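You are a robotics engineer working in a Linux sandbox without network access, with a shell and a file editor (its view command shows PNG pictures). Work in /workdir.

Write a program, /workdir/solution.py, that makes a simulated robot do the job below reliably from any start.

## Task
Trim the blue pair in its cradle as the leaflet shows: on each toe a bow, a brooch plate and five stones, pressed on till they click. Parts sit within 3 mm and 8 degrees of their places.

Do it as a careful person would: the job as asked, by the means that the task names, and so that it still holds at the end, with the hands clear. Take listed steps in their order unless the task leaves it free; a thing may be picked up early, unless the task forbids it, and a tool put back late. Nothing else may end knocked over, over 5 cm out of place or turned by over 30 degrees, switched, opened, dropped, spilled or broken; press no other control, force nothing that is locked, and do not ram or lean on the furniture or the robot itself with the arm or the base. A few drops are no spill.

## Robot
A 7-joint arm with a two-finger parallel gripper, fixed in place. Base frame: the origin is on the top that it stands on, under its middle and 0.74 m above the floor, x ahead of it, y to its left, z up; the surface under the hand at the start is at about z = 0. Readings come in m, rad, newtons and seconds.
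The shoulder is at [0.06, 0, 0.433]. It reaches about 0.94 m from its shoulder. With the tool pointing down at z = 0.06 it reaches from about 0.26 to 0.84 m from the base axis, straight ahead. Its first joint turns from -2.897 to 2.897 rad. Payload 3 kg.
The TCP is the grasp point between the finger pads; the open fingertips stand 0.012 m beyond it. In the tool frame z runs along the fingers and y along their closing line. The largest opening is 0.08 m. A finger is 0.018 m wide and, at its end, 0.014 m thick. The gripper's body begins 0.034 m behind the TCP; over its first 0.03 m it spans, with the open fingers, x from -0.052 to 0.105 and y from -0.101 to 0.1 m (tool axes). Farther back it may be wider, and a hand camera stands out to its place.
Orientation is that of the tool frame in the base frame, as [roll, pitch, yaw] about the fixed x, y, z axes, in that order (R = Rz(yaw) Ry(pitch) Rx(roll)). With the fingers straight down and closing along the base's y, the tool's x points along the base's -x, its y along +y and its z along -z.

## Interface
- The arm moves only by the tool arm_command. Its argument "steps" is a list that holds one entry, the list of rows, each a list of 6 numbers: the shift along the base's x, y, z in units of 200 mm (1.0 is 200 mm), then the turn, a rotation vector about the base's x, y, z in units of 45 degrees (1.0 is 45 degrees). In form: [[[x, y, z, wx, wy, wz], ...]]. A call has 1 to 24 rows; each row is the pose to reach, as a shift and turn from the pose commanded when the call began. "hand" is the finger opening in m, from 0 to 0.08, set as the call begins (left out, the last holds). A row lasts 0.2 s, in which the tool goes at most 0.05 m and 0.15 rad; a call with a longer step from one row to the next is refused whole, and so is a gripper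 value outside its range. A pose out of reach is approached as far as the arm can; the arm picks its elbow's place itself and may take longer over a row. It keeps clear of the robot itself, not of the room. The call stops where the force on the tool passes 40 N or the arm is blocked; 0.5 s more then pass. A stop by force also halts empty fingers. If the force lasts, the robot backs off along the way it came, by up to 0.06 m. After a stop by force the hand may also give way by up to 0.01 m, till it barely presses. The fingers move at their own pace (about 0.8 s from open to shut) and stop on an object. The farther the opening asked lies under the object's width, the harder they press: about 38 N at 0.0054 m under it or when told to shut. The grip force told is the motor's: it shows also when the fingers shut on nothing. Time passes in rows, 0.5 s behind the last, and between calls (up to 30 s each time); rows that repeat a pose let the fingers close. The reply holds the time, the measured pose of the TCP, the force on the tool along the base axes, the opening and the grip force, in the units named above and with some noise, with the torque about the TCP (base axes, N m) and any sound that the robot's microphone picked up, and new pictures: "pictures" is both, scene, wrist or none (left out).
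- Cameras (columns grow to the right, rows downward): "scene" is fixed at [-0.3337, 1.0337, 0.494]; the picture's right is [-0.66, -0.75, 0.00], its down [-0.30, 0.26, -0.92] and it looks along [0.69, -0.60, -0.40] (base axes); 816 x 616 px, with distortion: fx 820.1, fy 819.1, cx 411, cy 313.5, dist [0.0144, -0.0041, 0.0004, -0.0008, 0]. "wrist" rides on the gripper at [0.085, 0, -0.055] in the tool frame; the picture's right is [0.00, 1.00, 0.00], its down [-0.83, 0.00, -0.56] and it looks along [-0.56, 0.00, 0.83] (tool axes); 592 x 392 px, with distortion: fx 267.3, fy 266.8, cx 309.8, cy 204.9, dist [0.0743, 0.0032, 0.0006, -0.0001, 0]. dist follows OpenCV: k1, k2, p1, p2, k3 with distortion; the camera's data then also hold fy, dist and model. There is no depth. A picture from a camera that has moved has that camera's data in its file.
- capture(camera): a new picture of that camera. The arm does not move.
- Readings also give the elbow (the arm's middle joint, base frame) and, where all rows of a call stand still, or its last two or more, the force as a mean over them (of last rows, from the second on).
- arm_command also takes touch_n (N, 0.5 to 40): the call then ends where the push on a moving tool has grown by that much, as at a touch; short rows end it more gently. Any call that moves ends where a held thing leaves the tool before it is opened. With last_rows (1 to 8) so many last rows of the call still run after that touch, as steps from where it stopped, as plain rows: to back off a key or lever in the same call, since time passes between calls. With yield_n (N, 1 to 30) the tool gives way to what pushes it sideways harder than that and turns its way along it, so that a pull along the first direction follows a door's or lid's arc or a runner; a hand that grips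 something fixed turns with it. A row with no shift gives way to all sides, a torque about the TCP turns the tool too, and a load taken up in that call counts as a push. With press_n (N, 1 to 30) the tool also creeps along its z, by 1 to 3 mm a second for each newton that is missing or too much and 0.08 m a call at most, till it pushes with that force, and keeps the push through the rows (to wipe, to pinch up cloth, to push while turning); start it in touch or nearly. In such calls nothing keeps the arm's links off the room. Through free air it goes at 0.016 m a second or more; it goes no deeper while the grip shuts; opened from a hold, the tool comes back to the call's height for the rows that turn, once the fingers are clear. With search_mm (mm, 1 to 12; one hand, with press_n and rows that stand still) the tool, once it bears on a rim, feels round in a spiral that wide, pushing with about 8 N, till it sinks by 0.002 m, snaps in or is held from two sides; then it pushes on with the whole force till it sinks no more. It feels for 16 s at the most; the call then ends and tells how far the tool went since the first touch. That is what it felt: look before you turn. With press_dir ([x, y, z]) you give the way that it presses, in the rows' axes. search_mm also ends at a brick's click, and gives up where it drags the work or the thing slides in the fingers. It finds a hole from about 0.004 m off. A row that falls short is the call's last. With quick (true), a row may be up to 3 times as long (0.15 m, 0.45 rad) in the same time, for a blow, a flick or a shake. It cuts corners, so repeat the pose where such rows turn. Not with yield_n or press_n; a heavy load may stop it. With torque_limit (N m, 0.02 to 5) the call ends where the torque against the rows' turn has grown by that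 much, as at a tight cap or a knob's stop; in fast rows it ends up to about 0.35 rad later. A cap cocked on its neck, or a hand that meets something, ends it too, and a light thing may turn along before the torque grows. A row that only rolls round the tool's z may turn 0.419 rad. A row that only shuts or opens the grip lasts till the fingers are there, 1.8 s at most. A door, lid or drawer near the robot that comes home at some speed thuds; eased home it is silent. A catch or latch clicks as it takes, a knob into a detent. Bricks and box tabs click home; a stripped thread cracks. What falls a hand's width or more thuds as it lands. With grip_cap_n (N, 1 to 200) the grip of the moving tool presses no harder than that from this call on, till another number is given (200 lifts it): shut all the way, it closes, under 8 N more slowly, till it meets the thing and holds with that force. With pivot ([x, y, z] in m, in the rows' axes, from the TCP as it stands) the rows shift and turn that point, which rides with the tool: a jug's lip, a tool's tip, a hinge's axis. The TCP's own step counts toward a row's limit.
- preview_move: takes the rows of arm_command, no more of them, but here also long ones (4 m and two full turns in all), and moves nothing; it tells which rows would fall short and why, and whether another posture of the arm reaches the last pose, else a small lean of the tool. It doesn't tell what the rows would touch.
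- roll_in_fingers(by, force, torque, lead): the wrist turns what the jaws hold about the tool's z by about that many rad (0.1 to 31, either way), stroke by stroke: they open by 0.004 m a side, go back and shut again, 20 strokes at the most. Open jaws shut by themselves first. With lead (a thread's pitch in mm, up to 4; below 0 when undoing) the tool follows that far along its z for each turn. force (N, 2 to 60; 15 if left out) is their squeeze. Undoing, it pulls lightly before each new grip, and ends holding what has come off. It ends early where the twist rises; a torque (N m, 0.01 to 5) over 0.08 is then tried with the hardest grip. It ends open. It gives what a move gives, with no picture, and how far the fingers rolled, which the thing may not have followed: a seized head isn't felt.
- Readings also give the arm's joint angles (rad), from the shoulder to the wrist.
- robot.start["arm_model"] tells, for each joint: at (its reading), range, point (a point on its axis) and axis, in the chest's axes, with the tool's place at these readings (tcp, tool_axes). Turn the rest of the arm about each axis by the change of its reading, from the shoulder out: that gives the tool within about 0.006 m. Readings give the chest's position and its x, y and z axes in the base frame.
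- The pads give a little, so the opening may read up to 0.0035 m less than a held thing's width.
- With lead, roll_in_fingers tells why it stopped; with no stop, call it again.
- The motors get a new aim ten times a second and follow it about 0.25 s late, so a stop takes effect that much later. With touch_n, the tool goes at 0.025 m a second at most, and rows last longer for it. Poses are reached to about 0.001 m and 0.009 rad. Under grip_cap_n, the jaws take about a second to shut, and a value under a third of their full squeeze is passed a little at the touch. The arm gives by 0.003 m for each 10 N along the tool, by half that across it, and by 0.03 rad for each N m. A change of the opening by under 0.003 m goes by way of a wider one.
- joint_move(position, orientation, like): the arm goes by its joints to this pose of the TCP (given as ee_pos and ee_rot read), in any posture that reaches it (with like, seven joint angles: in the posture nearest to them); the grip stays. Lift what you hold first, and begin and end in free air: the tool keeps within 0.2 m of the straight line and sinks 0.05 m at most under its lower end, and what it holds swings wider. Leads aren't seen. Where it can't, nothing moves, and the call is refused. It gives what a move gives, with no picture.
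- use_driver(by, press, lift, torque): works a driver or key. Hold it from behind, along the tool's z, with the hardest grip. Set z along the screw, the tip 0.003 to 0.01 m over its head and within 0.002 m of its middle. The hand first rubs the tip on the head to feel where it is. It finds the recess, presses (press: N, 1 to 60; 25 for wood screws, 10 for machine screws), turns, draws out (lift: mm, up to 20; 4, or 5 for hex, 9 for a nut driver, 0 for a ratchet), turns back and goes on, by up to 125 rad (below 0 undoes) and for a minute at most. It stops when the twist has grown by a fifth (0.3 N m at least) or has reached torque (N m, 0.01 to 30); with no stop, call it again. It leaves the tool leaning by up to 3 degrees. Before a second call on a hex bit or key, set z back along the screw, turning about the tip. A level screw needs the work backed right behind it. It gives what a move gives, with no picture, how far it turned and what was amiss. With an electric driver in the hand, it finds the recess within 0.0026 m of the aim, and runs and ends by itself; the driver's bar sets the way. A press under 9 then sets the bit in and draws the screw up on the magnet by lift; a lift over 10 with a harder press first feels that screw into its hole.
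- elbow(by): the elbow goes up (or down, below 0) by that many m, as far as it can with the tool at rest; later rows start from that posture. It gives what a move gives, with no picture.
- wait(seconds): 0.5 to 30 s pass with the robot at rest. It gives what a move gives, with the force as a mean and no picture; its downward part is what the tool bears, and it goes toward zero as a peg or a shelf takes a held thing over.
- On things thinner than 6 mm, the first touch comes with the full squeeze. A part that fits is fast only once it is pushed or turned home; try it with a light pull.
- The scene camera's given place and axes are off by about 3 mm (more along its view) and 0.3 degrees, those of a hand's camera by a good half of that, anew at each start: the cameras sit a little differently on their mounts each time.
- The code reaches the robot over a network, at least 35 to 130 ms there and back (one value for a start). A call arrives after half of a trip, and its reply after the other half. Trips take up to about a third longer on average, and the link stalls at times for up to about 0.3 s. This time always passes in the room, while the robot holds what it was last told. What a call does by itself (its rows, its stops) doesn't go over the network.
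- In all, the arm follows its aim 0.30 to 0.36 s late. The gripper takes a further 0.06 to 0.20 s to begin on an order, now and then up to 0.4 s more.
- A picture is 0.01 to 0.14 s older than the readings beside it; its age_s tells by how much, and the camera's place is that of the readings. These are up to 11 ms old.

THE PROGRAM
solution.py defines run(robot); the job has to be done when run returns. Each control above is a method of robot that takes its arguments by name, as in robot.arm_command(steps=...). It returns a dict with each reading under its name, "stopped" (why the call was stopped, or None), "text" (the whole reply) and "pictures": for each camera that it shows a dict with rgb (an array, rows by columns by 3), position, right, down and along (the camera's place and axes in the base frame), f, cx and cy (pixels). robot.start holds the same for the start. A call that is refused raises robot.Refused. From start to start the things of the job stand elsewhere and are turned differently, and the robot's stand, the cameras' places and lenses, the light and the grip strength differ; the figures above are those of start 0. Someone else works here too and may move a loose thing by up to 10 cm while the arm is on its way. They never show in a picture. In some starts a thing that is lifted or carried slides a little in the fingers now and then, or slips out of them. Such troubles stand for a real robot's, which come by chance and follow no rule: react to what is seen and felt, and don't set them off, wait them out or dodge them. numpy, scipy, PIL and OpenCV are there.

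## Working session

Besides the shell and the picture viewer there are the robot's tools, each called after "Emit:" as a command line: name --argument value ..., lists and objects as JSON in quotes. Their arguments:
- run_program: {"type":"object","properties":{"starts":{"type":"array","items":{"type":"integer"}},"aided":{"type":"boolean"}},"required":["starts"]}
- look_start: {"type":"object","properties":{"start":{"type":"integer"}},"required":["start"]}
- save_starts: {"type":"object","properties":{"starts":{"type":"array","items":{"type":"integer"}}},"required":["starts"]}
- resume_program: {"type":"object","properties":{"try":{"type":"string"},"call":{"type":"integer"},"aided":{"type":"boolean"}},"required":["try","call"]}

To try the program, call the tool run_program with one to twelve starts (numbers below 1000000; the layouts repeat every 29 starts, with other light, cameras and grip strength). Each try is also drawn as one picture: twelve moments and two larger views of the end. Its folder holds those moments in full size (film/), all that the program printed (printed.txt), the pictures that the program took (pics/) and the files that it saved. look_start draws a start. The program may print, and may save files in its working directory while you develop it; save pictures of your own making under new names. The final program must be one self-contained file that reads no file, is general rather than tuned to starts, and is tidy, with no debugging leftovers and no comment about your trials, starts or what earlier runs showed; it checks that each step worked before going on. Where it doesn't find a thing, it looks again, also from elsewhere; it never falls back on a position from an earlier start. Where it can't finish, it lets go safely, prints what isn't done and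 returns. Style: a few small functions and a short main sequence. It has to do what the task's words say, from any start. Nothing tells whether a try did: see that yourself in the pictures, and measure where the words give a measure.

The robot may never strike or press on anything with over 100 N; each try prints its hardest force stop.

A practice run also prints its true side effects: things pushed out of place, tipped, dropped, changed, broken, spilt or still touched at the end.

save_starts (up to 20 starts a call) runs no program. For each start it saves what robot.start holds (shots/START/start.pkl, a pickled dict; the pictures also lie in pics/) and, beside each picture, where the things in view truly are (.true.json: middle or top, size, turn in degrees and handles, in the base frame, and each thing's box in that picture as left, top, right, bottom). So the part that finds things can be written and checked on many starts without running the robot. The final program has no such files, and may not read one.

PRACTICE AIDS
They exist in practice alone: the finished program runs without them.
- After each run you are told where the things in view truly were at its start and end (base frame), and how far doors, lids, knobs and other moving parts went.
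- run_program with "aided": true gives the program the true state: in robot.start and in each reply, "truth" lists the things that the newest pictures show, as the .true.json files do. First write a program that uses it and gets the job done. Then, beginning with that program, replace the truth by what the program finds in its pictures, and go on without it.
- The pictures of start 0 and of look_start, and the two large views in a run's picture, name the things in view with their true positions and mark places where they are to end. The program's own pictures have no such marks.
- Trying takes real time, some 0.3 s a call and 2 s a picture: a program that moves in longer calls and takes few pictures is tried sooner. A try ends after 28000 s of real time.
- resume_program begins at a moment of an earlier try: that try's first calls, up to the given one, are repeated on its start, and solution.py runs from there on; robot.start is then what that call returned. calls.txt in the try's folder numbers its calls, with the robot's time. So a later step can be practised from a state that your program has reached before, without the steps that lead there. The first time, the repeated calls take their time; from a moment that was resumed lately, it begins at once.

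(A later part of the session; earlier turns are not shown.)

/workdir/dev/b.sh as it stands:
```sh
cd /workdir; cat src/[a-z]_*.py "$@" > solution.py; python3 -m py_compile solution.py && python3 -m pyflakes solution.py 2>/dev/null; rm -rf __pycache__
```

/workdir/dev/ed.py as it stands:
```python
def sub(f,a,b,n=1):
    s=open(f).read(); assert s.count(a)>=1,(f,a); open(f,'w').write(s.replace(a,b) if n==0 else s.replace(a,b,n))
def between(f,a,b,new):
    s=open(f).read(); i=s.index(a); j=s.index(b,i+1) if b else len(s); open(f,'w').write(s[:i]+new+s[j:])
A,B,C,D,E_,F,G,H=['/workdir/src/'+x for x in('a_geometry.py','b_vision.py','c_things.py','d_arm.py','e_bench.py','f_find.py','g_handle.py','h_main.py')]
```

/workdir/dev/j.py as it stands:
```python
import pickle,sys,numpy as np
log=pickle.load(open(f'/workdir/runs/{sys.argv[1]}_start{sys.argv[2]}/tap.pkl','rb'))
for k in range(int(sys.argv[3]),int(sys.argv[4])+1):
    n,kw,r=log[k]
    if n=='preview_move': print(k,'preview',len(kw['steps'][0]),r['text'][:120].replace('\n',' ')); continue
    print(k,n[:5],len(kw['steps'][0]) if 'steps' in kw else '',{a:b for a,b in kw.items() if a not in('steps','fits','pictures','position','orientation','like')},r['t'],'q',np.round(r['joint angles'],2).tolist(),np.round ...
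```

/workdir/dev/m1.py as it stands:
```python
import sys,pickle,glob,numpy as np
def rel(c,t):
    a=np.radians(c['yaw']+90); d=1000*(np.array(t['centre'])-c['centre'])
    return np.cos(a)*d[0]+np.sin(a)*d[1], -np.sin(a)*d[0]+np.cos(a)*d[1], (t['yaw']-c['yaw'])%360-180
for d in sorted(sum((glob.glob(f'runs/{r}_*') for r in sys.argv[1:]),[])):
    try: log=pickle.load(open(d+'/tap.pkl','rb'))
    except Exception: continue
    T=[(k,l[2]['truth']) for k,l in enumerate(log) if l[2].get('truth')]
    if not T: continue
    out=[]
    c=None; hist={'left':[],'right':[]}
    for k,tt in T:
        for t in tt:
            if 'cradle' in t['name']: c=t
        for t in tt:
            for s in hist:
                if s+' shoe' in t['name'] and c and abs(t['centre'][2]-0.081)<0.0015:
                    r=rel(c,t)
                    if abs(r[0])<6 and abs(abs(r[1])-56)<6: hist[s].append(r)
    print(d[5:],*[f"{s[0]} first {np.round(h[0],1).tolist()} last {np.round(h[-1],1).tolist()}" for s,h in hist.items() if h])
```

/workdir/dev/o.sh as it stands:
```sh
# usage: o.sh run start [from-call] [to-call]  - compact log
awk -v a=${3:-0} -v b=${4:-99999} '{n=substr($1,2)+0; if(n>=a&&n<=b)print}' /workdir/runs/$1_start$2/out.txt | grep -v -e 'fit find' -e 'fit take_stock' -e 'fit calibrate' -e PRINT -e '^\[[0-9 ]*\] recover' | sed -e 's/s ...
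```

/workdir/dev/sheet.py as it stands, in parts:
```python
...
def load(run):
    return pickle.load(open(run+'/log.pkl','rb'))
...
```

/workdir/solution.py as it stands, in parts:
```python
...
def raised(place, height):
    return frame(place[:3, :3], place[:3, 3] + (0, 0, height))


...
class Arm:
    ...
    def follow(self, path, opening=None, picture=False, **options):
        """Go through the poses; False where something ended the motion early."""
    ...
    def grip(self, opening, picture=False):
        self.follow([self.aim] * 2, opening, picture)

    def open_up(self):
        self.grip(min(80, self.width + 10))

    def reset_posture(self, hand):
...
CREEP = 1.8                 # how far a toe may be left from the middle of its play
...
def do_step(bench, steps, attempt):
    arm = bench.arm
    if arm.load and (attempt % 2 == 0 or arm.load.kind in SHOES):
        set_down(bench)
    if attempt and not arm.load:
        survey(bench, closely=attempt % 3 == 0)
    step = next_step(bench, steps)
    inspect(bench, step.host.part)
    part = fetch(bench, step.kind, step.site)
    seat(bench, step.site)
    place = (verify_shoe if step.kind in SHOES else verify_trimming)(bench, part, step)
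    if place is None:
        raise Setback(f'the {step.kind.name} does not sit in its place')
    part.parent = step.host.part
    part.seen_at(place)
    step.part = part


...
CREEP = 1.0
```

```bash
cd /workdir; python3 dev/m1.py 034 | sed 's/, /,/g'; for d in runs/034_*; do echo == $d; grep -v " fit " $d/out.txt | grep -E "SETBACK|FAILED|its limit|pop|thud|set_true|straighten|push_home" | sed -e 's/, /,/g' -e 's/the arm was stopped: stopped in row [0-9]*: //' -e 's/brooch //' | cut -c1-105; done
```

```text
034_start319 l first [-1.0,-56.0,1.0] last [-1.0,-56.0,0.0] r first [-2.0,55.0,0.0] last [-2.0,56.0,-1.0]
034_start321 l first [-3.8,-55.0,0.0] last [-1.8,-55.9,0.0] r first [-2.5,56.2,-1.0] last [-2.4,57.6,0.0]
034_start323 l first [0.0,-57.4,0.0] last [-2.0,-57.3,-1.0] r first [-2.0,57.7,0.0] last [-1.1,56.7,0.0]
034_start324 l first [-1.0,-54.0,1.0] last [-1.0,-56.0,1.0] r first [-3.0,56.0,0.0] last [-3.0,56.0,0.0]
034_start327 l first [-2.0,-56.0,0.0] last [-3.0,-56.1,0.0] r first [-2.0,56.0,-1.0] last [-2.0,56.0,0.0]
034_start332 l first [0.0,-58.0,0.0] last [-2.0,-57.0,0.0] r first [0.0,56.0,-1.0] last [0.0,56.0,0.0]
034_start334 l first [-2.2,-54.8,0.0] last [-1.6,-55.6,0.0] r first [-1.1,56.0,0.0] last [-1.7,56.8,-1.0]
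034_start344 l first [-2.0,-55.0,1.0] last [-2.0,-56.0,1.0] r first [-3.0,55.0,0.0] last [-2.0,57.0,0.0]
034_start345 l first [-0.7,-55.9,0.0] last [-2.1,-55.9,0.0] r first [0.0,56.6,0.0] last [-2.1,55.9,0.0]
034_start347 l first [0.7,-57.3,0.0] last [-2.1,-55.9,1.0] r first [-2.1,55.9,0.0] last [-1.4,56.6,0.0]
== runs/034_start319
[338 682] set_true ('plate',0.3,[-1.4,-0.4],'F',[-0.4,-0.2,0.1]) 
[346 692] straighten ([-0.4,0.4,3.1,-0.1],[[0.8,0.2],[0.0,-0.0]]) (4s)
[398 792] set_true ('plate',2.9,[1.2,0.1],'F',[0.0,0.5,0.2]) 
[411 811] set_true ('plate',-0.3,[0.1,1.3],'F',[-0.1,0.6,1.0]) 
[426 835] set_true ('plate',-0.2,[0.7,-0.7],'F',[-0.9,0.3,0.7]) 
[434 845] straighten ([-0.6,0.3,0.1,-0.3],[[0.8,0.4],[0.1,0.5]]) (7s)
== runs/034_start321
[339 715] set_true ('plate',-2.9,[-0.1,2.2],'F',[-0.6,-0.2,0.8]) 
[349 730] set_true ('plate',-1.5,[-0.0,-1.6],'F',[0.5,0.4,-0.5]) 
[357 741] straighten ([0.1,-0.5,-0.3,-0.1],[[0.2,-0.9],[0.0,-0.7]]) (5s)
[420 856] set_true ('plate',0.1,[0.2,-1.2],'F',[0.4,-0.2,0.5]) 
[432 873] set_true ('plate',-0.0,[0.5,-1.2],'F',[0.4,-0.8,0.6]) 
[440 884] straighten ([-1.1,-0.7,-0.4,0.0],[[0.6,0.0],[-0.0,-0.2]]) (5s)
== runs/034_start323
[41 128] SETBACK in seat the held thing left the tool; the commanded pose is now the measured one
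[364 764] set_true ('plate',0.2,[1.0,0.6],'F',[0.2,-0.5,-0.4]) 
[381 789] set_true ('plate',-0.5,[0.4,0.9],'F',[-0.5,-0.5,-0.8]) 
[391 802] straighten ([3.1,0.3,-0.0,0.9],[[-0.5,-0.7],[0.2,-0.6]]) (7s)
[446 903] set_true ('plate',0.0,[-1.4,-0.6],'F',[-0.2,0.2,-0.2]) 
[456 915] straighten ([-0.3,0.0,0.0,0.7],[[-0.9,-0.4],[0.0,0.1]]) (4s)
== runs/034_start324
[31 126] SETBACK in pick the fingers met something above the pink stone
[331 693] set_true ('plate',5.6,[-0.4,1.5],'F',[0.4,0.7,0.5]) 
[340 706] set_true ('plate',1.7,[-1.2,0.8],'F',[0.4,0.3,-0.1]) 
[356 730] set_true ('plate',0.1,[0.4,1.0],'F',[0.7,-0.2,0.3]) 
[372 755] set_true ('plate',0.2,[0.9,-0.6],'F',[0.8,0.2,-0.3]) 
[383 771] set_true ('plate',0.3,[-0.3,1.0],'F',[0.5,0.5,0.7]) 
[383 771] SETBACK in straighten a bow,plate or shoe stays out of true
[395 788] straighten ([-0.7,-0.3,0.6,0.3],[[0.1,-0.4],[-0.4,0.8]]) 
[438 862] straighten ([-0.5,-0.1,0.6,0.5],[[0.3,-0.2],[-0.7,0.3]]) 
== runs/034_start327
[73 178] SETBACK in locate no left shoe was found
[100 254] SETBACK in seat the held thing left the tool; the commanded pose is now the measured one
[326 701] SETBACK in seat the held thing left the tool; the commanded pose is now the measured one
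[388 845] set_true ('plate',-0.2,[-1.7,-1.2],'F',[0.0,0.4,0.2]) 
[406 870] set_true ('plate',-0.0,[-1.9,-0.1],'F',[-0.3,0.2,0.1]) 
[422 892] set_true ('plate',1.4,[-0.8,-1.0],'F',[0.3,-0.4,0.1]) 
[422 892] SETBACK in straighten a bow,plate or shoe stays out of true
[434 911] straighten ([1.1,0.7,-3.0,0.2],[[0.9,0.6],[0.6,0.4]]) 
[482 1002] set_true ('plate',0.3,[0.9,-0.5],'F',[0.1,-0.5,0.2]) 
[490 1012] straighten ([0.8,0.5,-2.9,0.2],[[0.4,-0.2],[-0.1,0.1]]) (4s)
== runs/034_start332
[90 237] SETBACK in seat the held thing left the tool; the commanded pose is now the measured one
[289 630] SETBACK in pick the pink stone has slipped out
[383 837] set_true ('plate',-0.6,[3.2,1.2],'F',[0.5,0.0,0.1]) 
[396 857] set_true ('plate',-4.5,[1.3,2.2],'F',[0.0,0.3,0.3]) 
[411 879] set_true ('plate',-0.2,[1.2,0.5],'F',[0.0,0.9,0.2]) 
[429 906] set_true ('plate',-0.3,[1.4,-0.2],'F',[-0.6,-0.8,0.4]) 
[431 909] SETBACK in straighten a bow,plate or shoe stays out of true
[445 928] straighten ([-2.9,-0.7,-0.2,0.0],[[-1.0,0.1],[-0.4,-0.8]]) 
[496 1013] set_true ('plate',-0.1,[-1.5,-0.1],'F',[1.1,-0.7,0.3]) 
[515 1036] set_true ('plate',0.1,[-1.1,0.6],'F',[-0.8,-0.7,0.0]) 
[527 1049] straighten ([-0.0,-0.8,-0.1,-0.1],[[-0.1,0.2],[0.0,-0.6]]) (7s)
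== runs/034_start334
[294 630] set_true ('plate',-0.2,[0.5,1.4],'F',[-0.3,-0.4,0.1]) 
[306 644] straighten ([0.5,0.4,-0.2,1.4],[[0.6,0.4],[-0.3,0.7]]) (5s)
[375 775] set_true ('plate',1.2,[0.3,1.1],'F',[0.4,-0.2,-0.4]) 
[385 787] straighten ([0.4,0.2,-0.3,0.2],[[0.3,0.8],[-0.6,0.5]]) (5s)
== runs/034_start344
[327 668] SETBACK in locate no pink stone was found
[348 741] SETBACK in locate no pink stone was found
[370 819] SETBACK in locate no pink stone was found
[450 993] set_true ('plate',0.5,[-0.3,2.3],'F',[0.2,0.3,-0.7]) 
[464 1014] set_true ('plate',11.3,[0.2,-1.3],'F',[-0.1,0.0,0.1]) 
[472 1025] straighten ([1.0,0.4,0.1,-0.1],[[0.2,-0.0],[-0.1,0.6]]) (4s)
[497 1072]     . stopped in row 1: the force on the tool passed its limit at 40 N (the  [] z 104.7 F [1.2
[498 1075]     .  ['heard: pop'] z 154.8 F [0.2,-0.1,0.4] w 0.017
[512 1095] SETBACK in pick the centre stone is not between the fingers as it should be
[545 1145] set_true ('plate',0.4,[-0.7,2.3],'F',[0.2,0.5,-0.8]) 
[563 1172] set_true ('plate',-0.2,[0.6,1.0],'F',[0.3,0.0,0.2]) 
[579 1198] set_true ('plate',-0.1,[-0.7,0.8],'F',[0.2,-0.1,-0.3]) 
[581 1200] SETBACK in straighten a bow,plate or shoe stays out of true
[601 1228] set_true ('plate',-0.2,[-1.2,0.1],'F',[0.3,-1.2,0.2]) 
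[622 1256] set_true ('plate',0.3,[-0.7,-1.0],'F',[0.0,0.4,0.2]) 
[642 1281] set_true ('plate',-0.1,[-1.2,-0.0],'F',[-0.5,0.2,-0.8]) 
[642 1281] SETBACK in straighten a bow,plate or shoe stays out of true
[666 1314] set_true ('plate',0.2,[-1.3,-0.6],'F',[0.1,0.1,0.4]) 
[676 1325] straighten ([0.2,0.3,0.1,-0.1],[[-0.9,-0.1],[-0.9,0.5]]) (5s)
[681 1334] push_home ('centre stone',9) 
[687 1343] push_home ('centre stone',10) 
== runs/034_start345
[291 618] set_true ('plate',-1.4,[1.0,2.3],'F',[-0.7,-0.3,1.1]) 
[301 631] straighten ([0.3,-0.0,-0.1,0.6],[[0.1,0.2],[0.9,-0.1]]) (4s)
[315 660]     .  ['heard: pop'] z 104.6 F [0.5,0.4,-0.4] w 0.0259
[342 708] straighten ([-0.1,-0.1,-0.0,0.8],[[-0.1,0.1],[0.6,0.1]]) (2s)
[347 718] push_home ('centre stone',9) 
[352 726] push_home ('centre stone',10) 
== runs/034_start347
[301 632] set_true ('plate',1.3,[-0.6,1.3],'F',[-1.0,0.8,0.3]) 
[314 651] set_true ('plate',-0.4,[1.1,0.9],'F',[-0.5,0.5,-0.4]) 
[323 664] set_true ('plate',0.1,[-0.9,-0.9],'F',[0.1,0.2,0.6]) 
[336 683] set_true ('plate',0.5,[0.9,-0.6],'F',[-0.2,-0.5,-0.3]) 
[348 700] set_true ('plate',0.3,[-0.4,1.1],'F',[0.0,0.4,0.3]) 
[348 700] SETBACK in straighten a bow,plate or shoe stays out of true
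[368 730] set_true ('plate',0.3,[-0.9,-1.1],'F',[0.3,0.6,0.4]) 
[376 740] straighten ([-0.4,-0.0,-0.0,0.4],[[-0.2,0.5],[-0.7,-0.6]]) (5s)
[430 838] set_true ('plate',0.1,[-1.7,0.8],'F',[1.0,0.4,-0.2]) 
[441 855] set_true ('plate',0.7,[-0.5,-1.6],'F',[-0.4,0.4,0.0]) 
[449 864] straighten ([-0.4,-0.2,0.4,0.3],[[-0.1,0.6],[-0.1,0.7]]) (4s)
```

```bash
cd /workdir; W=190 sh dev/o.sh 034 344 472 530 | grep -v " fit "; python3 dev/j.py 034 344 490 499 | grep -v preview | cut -c1-200; echo; W=190 sh dev/o.sh 034 344 305 405 | grep -v " fit "
```

```text
[472 1025] straighten ([1.0,0.4,0.1,-0.1],[[0.2,-0.0],[-0.1,0.6]]) (4s)
[476 1033] sightings [('centr',[497.9,485.1,18.5],0,2.0)] 
[476 1033] locate ('centre stone',[497.9,485.1,9.0,0.0,0.0,0.0]) 
[483 1049] pick ([0.4,0.2,24.1,30.0,0.2,0.0],'w',15.5,'polar',[48.0,654.0,58.0,-18.0,0.0,-0.0],'grip',35.0) (2s)
[488 1059]     . touch [] z 113.2 F [-0.7,0.2,0.6] w 0.0155
[490 1062]     . touch [] z 110.1 F [-0.3,0.5,1.0] w 0.0155
[492 1065]     . touch [] z 110.8 F [-0.5,0.9,0.6] w 0.0155
[494 1068]     . touch [] z 110.3 F [-1.4,-0.3,0.7] w 0.0155
[495 1069]     .  [] z 108.7 F [-0.1,-1.5,1.0] w 0.0155
[496 1071]     .  ['heard: snap'] z 105.8 F [-0.3,0.1,-1.3] w 0.0155
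[497 1072]     . stopped in row 1: the force on the tool passed its limit at 40 N (the  [] z 104.7 F [1.2,-0.2,0.5] w 0.022
[497 1072] seat ([317.5,163.2,80.9,0.1,0.0,0.0],'hand',[316.7,164.5,104.7,14.9,0.1,0.1],'twist',-15) 
[498 1075]     .  ['heard: pop'] z 154.8 F [0.2,-0.1,0.4] w 0.017
[500 1077] verify_trimming [0.0,0.0,3.0,-15.0,0.0,0.0] 
[500 1077] do_step DONE 15 centre stone on the left shoe (5s)
[505 1084] sightings [('centr',[177.8,224.4,18.5],0,2.0)] 
[505 1084] locate ('centre stone',[177.8,224.4,9.0,0.0,0.0,0.0]) 
[512 1095] SETBACK in pick the centre stone is not between the fingers as it should be
[519 1105] check_load ('SLID',[-0.6,-1.3,25.7,45.0,21.9,0.0]) 
[525 1114]     . touch [] z 112.0 F [-0.1,-0.3,-0.5] w 0.0161
[527 1117]     . touch ['heard: snap'] z 107.8 F [-1.0,-0.7,-2.0] w 0.0161
[528 1118] seat ([317.0,277.5,80.9,-90.2,0.0,0.0],'hand',[315.9,277.1,108.9,-0.2,21.9,0.1],'twist',-26) 
[529 1121] verify_trimming [0.0,0.0,3.0,45.0,0.0,0.0] 
[529 1121] do_step DONE 16 centre stone on the right shoe 
490 arm_c 9 {'touch_n': 2.5} 1061.9 q [0.57, 0.32, 0.01, 2.93, 0.07, -0.11, 0.26] [318.0, 162.8, 110.1] F [-0.3, 0.5, 1.0] w 0.0155 stopped in row 6:  
491 arm_c 3 {} 1063.2 q [0.56, 0.29, 0.02, 2.93, 0.06, -0.08, 0.25] [319.5, 162.9, 114.2] F [0.2, -0.5, 0.8] w 0.0155  
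492 arm_c 8 {'touch_n': 2.5} 1064.6 q [0.56, 0.31, 0.02, 2.93, 0.06, -0.09, 0.25] [319.2, 162.8, 110.8] F [-0.5, 0.9, 0.6] w 0.0155 stopped in row 4:  
493 arm_c 3 {} 1066.0 q [0.56, 0.3, 0.03, 2.94, 0.06, -0.09, 0.26] [317.6, 164.2, 114.0] F [0.9, -0.3, -0.1] w 0.0155  
494 arm_c 8 {'touch_n': 2.5} 1067.5 q [0.56, 0.31, 0.03, 2.93, 0.06, -0.1, 0.26] [317.2, 164.1, 110.3] F [-1.4, -0.3, 0.7] w 0.0155 stopped in row 4:  
495 arm_c 6 {'press_n': 5, 'press_dir': [0, 0, -1]} 1069.4 q [0.56, 0.32, 0.02, 2.93, 0.07, -0.11, 0.26] [316.8, 164.5, 108.7] F [-0.1, -1.5, 1.0] w 0.0155  
496 arm_c 6 {'press_n': 5, 'press_dir': [0, 0, -1]} 1071.4 q [0.56, 0.34, 0.03, 2.93, 0.07, -0.12, 0.26] [316.6, 164.5, 105.8] F [-0.3, 0.1, -1.3] w 0.0155  ['heard: snap']
497 arm_c 2 {'hand': 0.0255} 1072.5 q [0.56, 0.34, 0.03, 2.92, 0.06, -0.12, 0.26] [316.7, 164.5, 104.7] F [1.2, -0.2, 0.5] w 0.022 stopped in row 1:  
498 arm_c 7 {} 1074.7 q [0.61, 0.09, -0.02, 2.98, 0.06, 0.07, 0.27] [317.0, 164.9, 154.8] F [0.2, -0.1, 0.4] w 0.017  ['heard: pop']

[306 620]     . touch [] z 98.8 F [0.4,-0.8,0.6] w 0.0121
[308 623]     . touch ['heard: snap'] z 95.3 F [1.6,0.2,0.4] w 0.0121
[309 624] seat ([303.6,284.2,80.9,-78.0,0.0,0.0],'hand',[300.0,286.7,95.4,146.8,0.0,-0.2],'twist',61) 
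[310 627] verify_trimming [-12.0,-12.0,3.0,-135.0,0.0,0.0] 
[310 627] do_step DONE 13 pink stone on the right shoe (6s)
[315 637] sightings [] 
[318 646] sightings [] 
[321 654] sightings [] 
[324 659] sightings [] 
[327 668] sightings [] (2s)
[327 668] SETBACK in locate no pink stone was found
[331 677]     joint_move [-0.213,-0.195,0.693,2.517,0.18,0.778,-0.922] [0.463,-0.145,0.019,2.525,0.003,0.756,-0.787]
[337 684] take_stock mat [344,223,0] 0 s1.00; leafl [544,438,0] 0 s1.00; cradl [375,220,9] -0 s1.00; rack [340,580,9] 0 s0.72; centr [498,485,9] -0 s1.59; centr [176,223,9] -0 s1.57 (29s)
[342 725] sightings [] 
[345 734] sightings [] (2s)
[348 741] sightings [] (2s)
[348 741] SETBACK in locate no pink stone was found
[352 751]     joint_move [0.084,-0.154,0.482,2.506,0.106,0.782,-0.859] [0.545,-0.143,0.016,2.522,0.009,0.761,-0.796]
[358 758] take_stock mat [343,222,0] -0 s1.00; leafl [544,438,0] 0 s1.00; cradl [375,220,9] -0 s1.00; rack [337,579,9] -0 s0.73; centr [498,484,9] -0 s1.63; centr [174,222,9] -0 s1.59 (33s)
[362 797] sightings [] 
[365 805] sightings [] 
[367 810] sightings [] 
[370 819] sightings [] (2s)
[370 819] SETBACK in locate no pink stone was found
[374 829]     joint_move [0.22,-0.213,0.824,2.522,0.215,0.778,-0.937] [1.023,-0.143,0.009,2.524,0.007,0.756,-0.789]
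[394 864] take_stock mat [345,224,0] 0 s1.00; leafl [546,442,0] 0 s1.00; cradl [375,220,9] -0 s1.00; rack [339,581,9] 0 s0.79; centr [499,484,9] -0 s1.88; centr [178,222,9] -0 s1.80; pink  [
[398 901] sightings [('pink ',[147.9,427.8,6.5],90,1.69)] 
[400 905] sightings [('pink ',[147.6,428.2,6.5],90,1.77)] 
[400 905] locate ('pink stone',[153.1,428.2,6.5,179.8,90.0,0.0]) (4s)
```

```bash
cd /workdir; W=190 sh dev/o.sh 034 324 22 50 | grep -v " fit "; python3 dev/j.py 034 324 26 32 | grep -v preview | cut -c1-200; echo; W=190 sh dev/o.sh 034 332 275 310 | grep -v " fit "
```

```text
[24 75] take_stock mat [344,273,0] 0 s1.00; leafl [543,490,0] 0 s1.00; cradl [375,270,9] 0 s1.00; right [311,51,9] 0 s0.88; left  [315,-66,9] 0 s0.82; rack [336,627,9] 0 s0.62; bow [294,628,
[24 75] explore DONE (69s)
[24 75] hemmed_in [499.6,408.3,9.0,0.0,0.0,0.0] (13s)
[26 110] sightings [('pink ',[499.2,408.3,14.5],0,2.0)] 
[30 125]     . touch [] z 25.6 F [0.5,0.5,-1.1] w 0.0281
[31 126] SETBACK in pick the fingers met something above the pink stone
[35 133]     joint_move [0.578,-0.141,0.171,2.513,0.033,0.77,-0.806] [0.716,-0.14,0.031,2.517,0.005,0.768,-0.784]
[41 140] take_stock mat [343,273,0] 0 s1.00; leafl [543,489,0] 0 s1.00; cradl [375,270,9] 0 s1.00; right [311,51,9] 0 s0.88; left  [315,-66,9] 0 s0.82; rack [336,627,9] 0 s0.62; bow [294,628
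[41 140] hemmed_in [499.5,408.0,9.0,0.0,0.0,0.0] (17s)
[43 175] sightings [('pink ',[499.5,408.7,14.5],0,2.0)] 
26 arm_c 21 {'hand': 0.08} 110.2 q [0.61, 0.87, 0.2, 1.86, -0.36, 0.45, -1.03] [473.8, 450.6, 54.0] F [0.6, -0.9, 0.0] w 0.08  
28 arm_c 19 {'hand': 0.028} 121.8 q [0.77, 0.86, -0.02, 1.89, 0.04, 0.38, 0.2] [501.9, 411.4, 44.5] F [0.6, -0.6, -0.9] w 0.0281  
29 arm_c 3 {} 123.1 q [0.76, 0.86, -0.02, 1.9, 0.04, 0.38, 0.2] [502.3, 409.6, 43.4] F [-0.5, -0.1, -0.2] w 0.0281  
30 arm_c 5 {'touch_n': 4} 125.0 q [0.76, 0.91, -0.01, 1.87, 0.04, 0.36, 0.2] [501.5, 408.4, 25.6] F [0.5, 0.5, -1.1] w 0.0281 stopped in row 5:  
31 arm_c 2 {} 126.1 q [0.76, 0.91, -0.01, 1.87, 0.04, 0.36, 0.2] [501.6, 408.3, 25.9] F [-0.4, -0.9, 0.4] w 0.0281  
32 arm_c 2 {} 127.3 q [0.76, 0.91, -0.01, 1.87, 0.04, 0.36, 0.2] [501.6, 408.3, 25.9] F [-0.6, -1.0, 1.0] w 0.0281  

[277 607]     . touch ['heard: snap'] z 95.5 F [-0.1,-0.9,0.3] w 0.0117
[278 608] seat ([307.1,291.1,80.9,88.9,0.0,0.0],'hand',[304.0,293.1,95.3,-31.4,0.0,0.0],'twist',-90) 
[279 611] verify_trimming [12.0,12.0,3.0,-120.0,0.0,0.0] 
[279 611] do_step DONE 11 pink stone on the right shoe (4s)
[283 618] sightings [('pink ',[225.7,647.2,14.5],0,2.0)] 
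[283 618] locate ('pink stone',[225.7,647.2,9.0,-0.0,0.0,0.0]) 
[289 630] SETBACK in pick the pink stone has slipped out
[290 630]     . stopped in row 1: the held thing left the tool; the commanded pose is  [] z 49.2 F [-0.4,-0.1,0.5] w 0.0001
[293 639]     joint_move [0.651,-0.18,0.681,2.519,0.162,0.764,-0.904] [1.293,-0.145,0.033,2.524,0.003,0.756,-0.787]
[299 648] take_stock mat [344,214,0] -0 s1.00; leafl [544,437,0] -0 s1.00; cradl [375,220,9] -0 s1.00; rack [339,577,9] -0 s0.74; centr [344,375,9] -0 s1.79; centr [211,292,9] -0 s1.74; pink
[303 685] sightings [('pink ',[437.7,680.5,14.5],0,2.0)] 
[303 685] locate ('pink stone',[437.7,680.5,9.0,-0.0,0.0,0.0]) 
```

```bash
cd /workdir; cat > dev/n5.py <<'E'
import pickle,glob,re,numpy as np
rows=[]
for d in sorted(glob.glob('runs/02[89]_*')+glob.glob('runs/03[24]_*')):
    L=open(d+'/out.txt').read().split('\n'); log=None
    for i,l in enumerate(L):
        m=re.match(r"\[(\d+) \d+\] seat \(\[(.*?)\], 'hand', \[(.*?)\]",l)
        if not m: continue
        nx=[x for x in L[i:i+12] if 'do_step' in x]
        if not nx or 'centre' not in nx[0]: continue
        log=log or pickle.load(open(d+'/tap.pkl','rb'))
        k=int(m[1]); s=eval(m[2]); h=eval(m[3]); pre=log[k-1]; 
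        pop=any('heard: pop' in log[j][2]['text'] for j in range(k-2,k+2))
        rows.append((pop,d[5:].replace('_start',' '),'press' if 'press_n' in pre[1] else 'touch' if 'touch_n' in pre[1] else 'ease',round(1000*pre[2]['ee_pos'][2],1),h[2],round((h[3]-s[3]+45)%90-45),round(h[4]),pre[2]['wrist_force'],round(1000*pre[2]['grip_width'],1),round(pre[2]['grip_force'])))
for r in rows:
    if r[0] or r[2]!='touch': print(*r)
T=[r for r in rows if r[2]=='touch']; print(len(rows),len(T),sum(r[0] for r in T),np.percentile([r[3] for r in T],[5,25,50,75,95]),np.percentile([r[4] for r in T],[5,25,50,75,95]),sorted(abs(r[5]) for r in rows)[::6])
E
python3 dev/n5.py; for r in $(ls -d runs/0[23]*_start{54,83,112,344} 2>/dev/null); do echo $r $(grep -c "no pink stone was found" $r/out.txt) $(grep take_stock $r/out.txt | grep -v " fit " | grep -o "pink  \[1[45][0-9], 4[23][0-9], [0-9]*\] -*0 s[0-9.]*" | tr '\n' ';'); done
```

```text
False 028 72 press 105.3 105.2 15 0 [-1.9, -0.8, 6.0] 16.1 32
False 028 72 press 105.3 105.2 -45 0 [-2.3, -2.1, 6.1] 16.1 31
False 029 60 press 105.5 105.4 -15 0 [-2.7, 2.4, 3.3] 16.0 32
False 029 62 press 104.4 104.5 0 0 [-0.5, 2.2, 6.1] 16.0 44
False 029 70 press 104.8 104.5 0 0 [-4.0, -0.6, 5.7] 16.2 29
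False 029 70 press 105.4 105.3 45 0 [-2.9, -0.8, 3.2] 15.8 29
False 029 76 press 105.3 105.3 15 0 [-2.0, -0.7, 4.3] 15.8 30
False 029 77 press 104.8 104.8 -15 0 [-1.4, -1.2, 5.5] 16.4 23
False 032 291 press 105.5 105.5 15 0 [-2.0, 1.9, 4.2] 16.2 24
False 032 291 press 105.1 105.0 0 0 [-4.2, -4.2, 6.7] 16.3 24
False 032 297 press 104.5 104.6 0 0 [-2.0, -2.0, 5.1] 16.2 42
False 032 297 press 105.6 105.6 -30 -8 [0.0, -1.3, 4.0] 15.3 42
False 032 301 press 106.5 106.4 0 -15 [0.4, 1.1, 2.7] 15.6 38
False 032 301 press 104.7 104.7 0 0 [-4.1, -1.3, 4.3] 16.1 38
False 032 306 press 106.1 106.1 -30 8 [0.0, -3.5, 3.4] 15.7 39
False 032 307 press 105.3 105.2 0 0 [-1.3, -1.4, 5.4] 16.0 38
False 032 307 press 104.2 104.3 0 0 [-0.3, -4.4, 5.2] 16.0 37
True 032 311 press 104.5 105.4 0 0 [-1.5, -0.8, 5.4] 16.0 41
False 034 319 press 105.1 105.1 -45 0 [-1.9, -1.7, 5.5] 16.3 29
False 034 321 ease 105.3 105.2 15 0 [-3.1, -3.4, 7.2] 16.0 31
False 034 334 press 105.0 105.0 45 0 [-0.6, 0.8, 5.3] 15.7 43
True 034 344 press 105.8 104.7 15 0 [-0.3, 0.1, -1.3] 15.5 35
True 034 345 press 104.5 104.6 -15 0 [-0.8, -0.3, 4.1] 15.9 23
64 41 0 [104.7 105.3 105.5 105.7 106.4] [105.3 105.9 106.3 106.6 107.3] [0, 0, 0, 15, 15, 15, 15, 30, 30, 45, 45]
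runs/021_start54 6 pink [143, 428, 0] -0 s0.66;
runs/024_start54 0
runs/025_start54 6 pink [143, 428, 0] -0 s0.64;
runs/034_start344 6 pink [144, 428, 0] -0 s0.61;
```

```bash
cd /workdir; for f in $(grep -l "heard: pop" runs/0[12]*/out.txt runs/030*/out.txt); do r=$(echo $f | sed 's/runs\/\(.*\)_start\(.*\)\/out.txt/\1 \2/'); for k in $(grep "heard: pop" $f | sed 's/^\[\([0-9]*\) .*/\1/'); do echo "-- $r"; python3 dev/j.py $r $((k-2)) $k 2>/dev/null | sed -e 's/q \[[^]]*\]//' -e "s/, 'press_dir': \[0, 0, -1\]//" | cut -c1-170; done; done 2>&1 | head -70
```

```text
-- 021 34
503 arm_c 6 {'press_n': 5} 1128.6  [318.2, 324.9, 104.4] F [-3.8, -2.5, 6.9] w 0.0161  ['heard: snap']
504 arm_c 2 {} 1129.8  [318.3, 325.0, 104.3] F [-3.3, -2.0, 5.9] w 0.0161  
505 arm_c 3 {} 1131.2  [317.7, 324.5, 105.2] F [0.3, 1.7, 1.2] w 0.0161  ['heard: pop']
-- 021 36
325 arm_c 9 {'touch_n': 2.5} 665.2  [314.0, 164.4, 108.7] F [0.7, -0.9, -0.6] w 0.0166 stopped in row 6:  
326 arm_c 6 {'press_n': 5} 667.1  [314.5, 164.2, 104.4] F [-0.6, -1.8, 4.6] w 0.0166  ['heard: snap']
327 arm_c 2 {} 668.3  [314.5, 164.3, 104.4] F [1.4, -0.9, 2.4] w 0.0166  ['heard: pop']
-- 023 34
441 arm_c 2 {} 953.9  [317.1, 328.0, 104.4] F [-0.9, -2.2, 12.1] w 0.0157  
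442 arm_c 3 {} 955.2  [317.0, 327.7, 104.5] F [-1.5, 1.3, 3.9] w 0.0157  ['heard: snap']
443 arm_c 3 {} 956.6  [317.1, 327.5, 112.2] F [-0.4, 0.3, -0.2] w 0.0157  ['heard: pop']
-- 023 50
426 arm_c 6 {'press_n': 12.0} 1000.0  [313.6, 264.0, 104.3] F [1.3, -1.8, 15.0] w 0.0163  ['heard: snap']
427 arm_c 2 {} 1001.0  [313.6, 264.1, 104.3] F [0.8, -1.2, 13.9] w 0.0163  
428 arm_c 3 {} 1002.3  [312.3, 263.8, 104.5] F [2.6, 2.7, 0.5] w 0.0163  ['heard: pop']
-- 025 34
579 arm_c 6 {'press_n': 5} 1197.6  [318.4, 215.0, 104.7] F [-1.0, 1.9, 3.2] w 0.0164  ['heard: snap']
580 arm_c 2 {} 1198.8  [318.4, 215.0, 104.7] F [-1.9, 1.3, 3.6] w 0.0164  
581 arm_c 3 {} 1200.2  [317.7, 215.0, 105.4] F [0.8, 1.3, 1.7] w 0.0164  ['heard: pop']
```

```bash
cd /workdir; python3 - <<'E'
exec(open('dev/ed.py').read())
sub(D,"""        self.grip(min(80, self.width + 10))
""","""        opening = min(80, self.width + 10)
        if not self.follow([self.aim] * 2, opening):
            self.follow([raised(self.aim, 1)] * 2, opening)
""")
sub(H,"closely=attempt % 3 == 0","closely=attempt % 3 == 2")
E
sh dev/b.sh; awk 'length>100{print FILENAME": "FNR": "length}' src/*.py; cat > dev/lint.py <<'E'
import ast,re,collections
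src=open('/workdir/solution.py').read(); T=ast.parse(src)
names=collections.Counter([n.id for n in ast.walk(T) if isinstance(n,ast.Name) and isinstance(n.ctx,ast.Load)]+[n.attr for n in ast.walk(T) if isinstance(n,ast.Attribute) and isinstance(n.ctx,ast.Load)])
for n in ast.walk(T):
    if isinstance(n,(ast.FunctionDef,ast.ClassDef)) and not names[n.name]: print('unused def',n.name)
    if isinstance(n,(ast.Import,ast.ImportFrom)):
        for a in n.names:
            if not names[a.asname or a.name]: print('unused import',a.name)
    if isinstance(n,ast.Attribute) and isinstance(n.ctx,ast.Store) and not names[n.attr]: print('unused attr',n.attr)
    if isinstance(n,ast.FunctionDef):
        loads={x.id for x in ast.walk(n) if isinstance(x,ast.Name) and isinstance(x.ctx,ast.Load)}
        st={x.id for x in ast.walk(n) if isinstance(x,ast.Name) and isinstance(x.ctx,ast.Store)}|{a.arg for a in n.args.args}
        u=st-loads-{'_','self'}
        if u: print(n.name,'unused',u)
        if n.end_lineno-n.lineno>27: print('long',n.name,n.end_lineno-n.lineno)
for n in T.body:
    if isinstance(n,ast.Assign):
        for x in ast.walk(n):
            if isinstance(x,ast.Name) and isinstance(x.ctx,ast.Store) and not names[x.id]: print('unused global',x.id)
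import builtins
defined={x.id for x in ast.walk(T) if isinstance(x,ast.Name) and isinstance(x.ctx,ast.Store)}|{a.arg for a in ast.walk(T) if isinstance(a,ast.arg)}|{n.name for n in ast.walk(T) if isinstance(n,(ast.FunctionDef,ast.ClassDef,ast.ExceptHandler))}|{a.asname or a.name for a in ast.walk(T) if isinstance(a,ast.alias)}|set(dir(builtins))
print('undefined',{x.id for x in ast.walk(T) if isinstance(x,ast.Name)}-defined)
print('blank runs',len(re.findall(r'\n\n\n\n',src)),'trailing',len(re.findall(r' +\n',src)),repr(src[-30:]))
E
python3 dev/lint.py
```

```text
src/b_vision.py: 76: 101
src/d_arm.py: 85: 101
src/d_arm.py: 144: 103
src/e_bench.py: 98: 103
src/e_bench.py: 153: 101
src/f_find.py: 167: 102
src/f_find.py: 233: 102
src/f_find.py: 271: 101
src/f_find.py: 272: 103
src/g_handle.py: 10: 102
src/g_handle.py: 40: 102
src/g_handle.py: 53: 101
src/h_main.py: 122: 101
long scan 34
retire unused {'attempt'}
unused def __init__
unused def __post_init__
unused def __init__
unused def __init__
long route 33
undefined set()
blank runs 0 trailing 0 "se 'Both shoes are trimmed.')\n"
```

```bash
cd /workdir && wc -l src/*.py && awk 'length>100 {print FILENAME": "FNR": "$0}' src/*.py; cat dev/b.sh; cat dev/ed.py
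```

```text
  121 src/a_geometry.py
  211 src/b_vision.py
  184 src/c_things.py
  225 src/d_arm.py
  215 src/e_bench.py
  301 src/f_find.py
  262 src/g_handle.py
  235 src/h_main.py
 1754 total
src/b_vision.py: 76:         mask = cv2.fillConvexPoly(np.zeros(self.rgb.shape[:2], np.uint8), cv2.convexHull(corners), 1)
src/d_arm.py: 85:         self.clicks = 0                             # stones heard to snap on, less those that popped
src/d_arm.py: 144:         path = [row for start, end in zip([self.aim, *path], path) for row in straight(start, end, 49)]
src/e_bench.py: 98:         """Corners of the ways to a pose: direct, wide of the base and, with a load, round the toes."""
src/e_bench.py: 153:         """Back away upwards into an easy posture. A wrist that has turned over must lean to rise."""
src/f_find.py: 167:                 all(norm(thing.middle - seen.middle) > 1.8 * thing.kind.radius for seen in distinct)):
src/f_find.py: 233:     place, quality = max((fit(shape, host.place @ pose(yaw=yaw), views, (2, 2, 0, 1 + 3 * on_post), 4)
src/f_find.py: 271:     level = fit(kind.shape, pose(*place[:2, 3], max(floors), heading(place)), views, (3, 3, 0, 2), 5)
src/f_find.py: 272:     lead.kind, lead.local = kind, level[0] if len(floors) == 1 and level[1] > quality - 0.15 else place
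src/g_handle.py: 10:     contact, lowest = apply(hand, [(np.clip(lean / 4, -9, 9), 0, -TIP), (9 * np.sign(lean), 0, -TIP)])
src/g_handle.py: 40:     upright, holds, turns = bool(kind not in STONES or tilt(place) < 20), list(kind.holds), kind.turns
src/g_handle.py: 53:         for extra, there in [way for turn in turns for way in approaches(kind, place @ turn @ tips)]:
src/h_main.py: 122:     """The pose of a trimming that was let go of, if a first or second look shows it in its place."""
cd /workdir; cat src/[a-z]_*.py "$@" > solution.py; python3 -m py_compile solution.py && python3 -m pyflakes solution.py 2>/dev/null; rm -rf __pycache__
def sub(f,a,b,n=1):
    s=open(f).read(); assert s.count(a)>=1,(f,a); open(f,'w').write(s.replace(a,b) if n==0 else s.replace(a,b,n))
def between(f,a,b,new):
    s=open(f).read(); i=s.index(a); j=s.index(b,i+1) if b else len(s); open(f,'w').write(s[:i]+new+s[j:])
A,B,C,D,E_,F,G,H=['/workdir/src/'+x for x in('a_geometry.py','b_vision.py','c_things.py','d_arm.py','e_bench.py','f_find.py','g_handle.py','h_main.py')]
```

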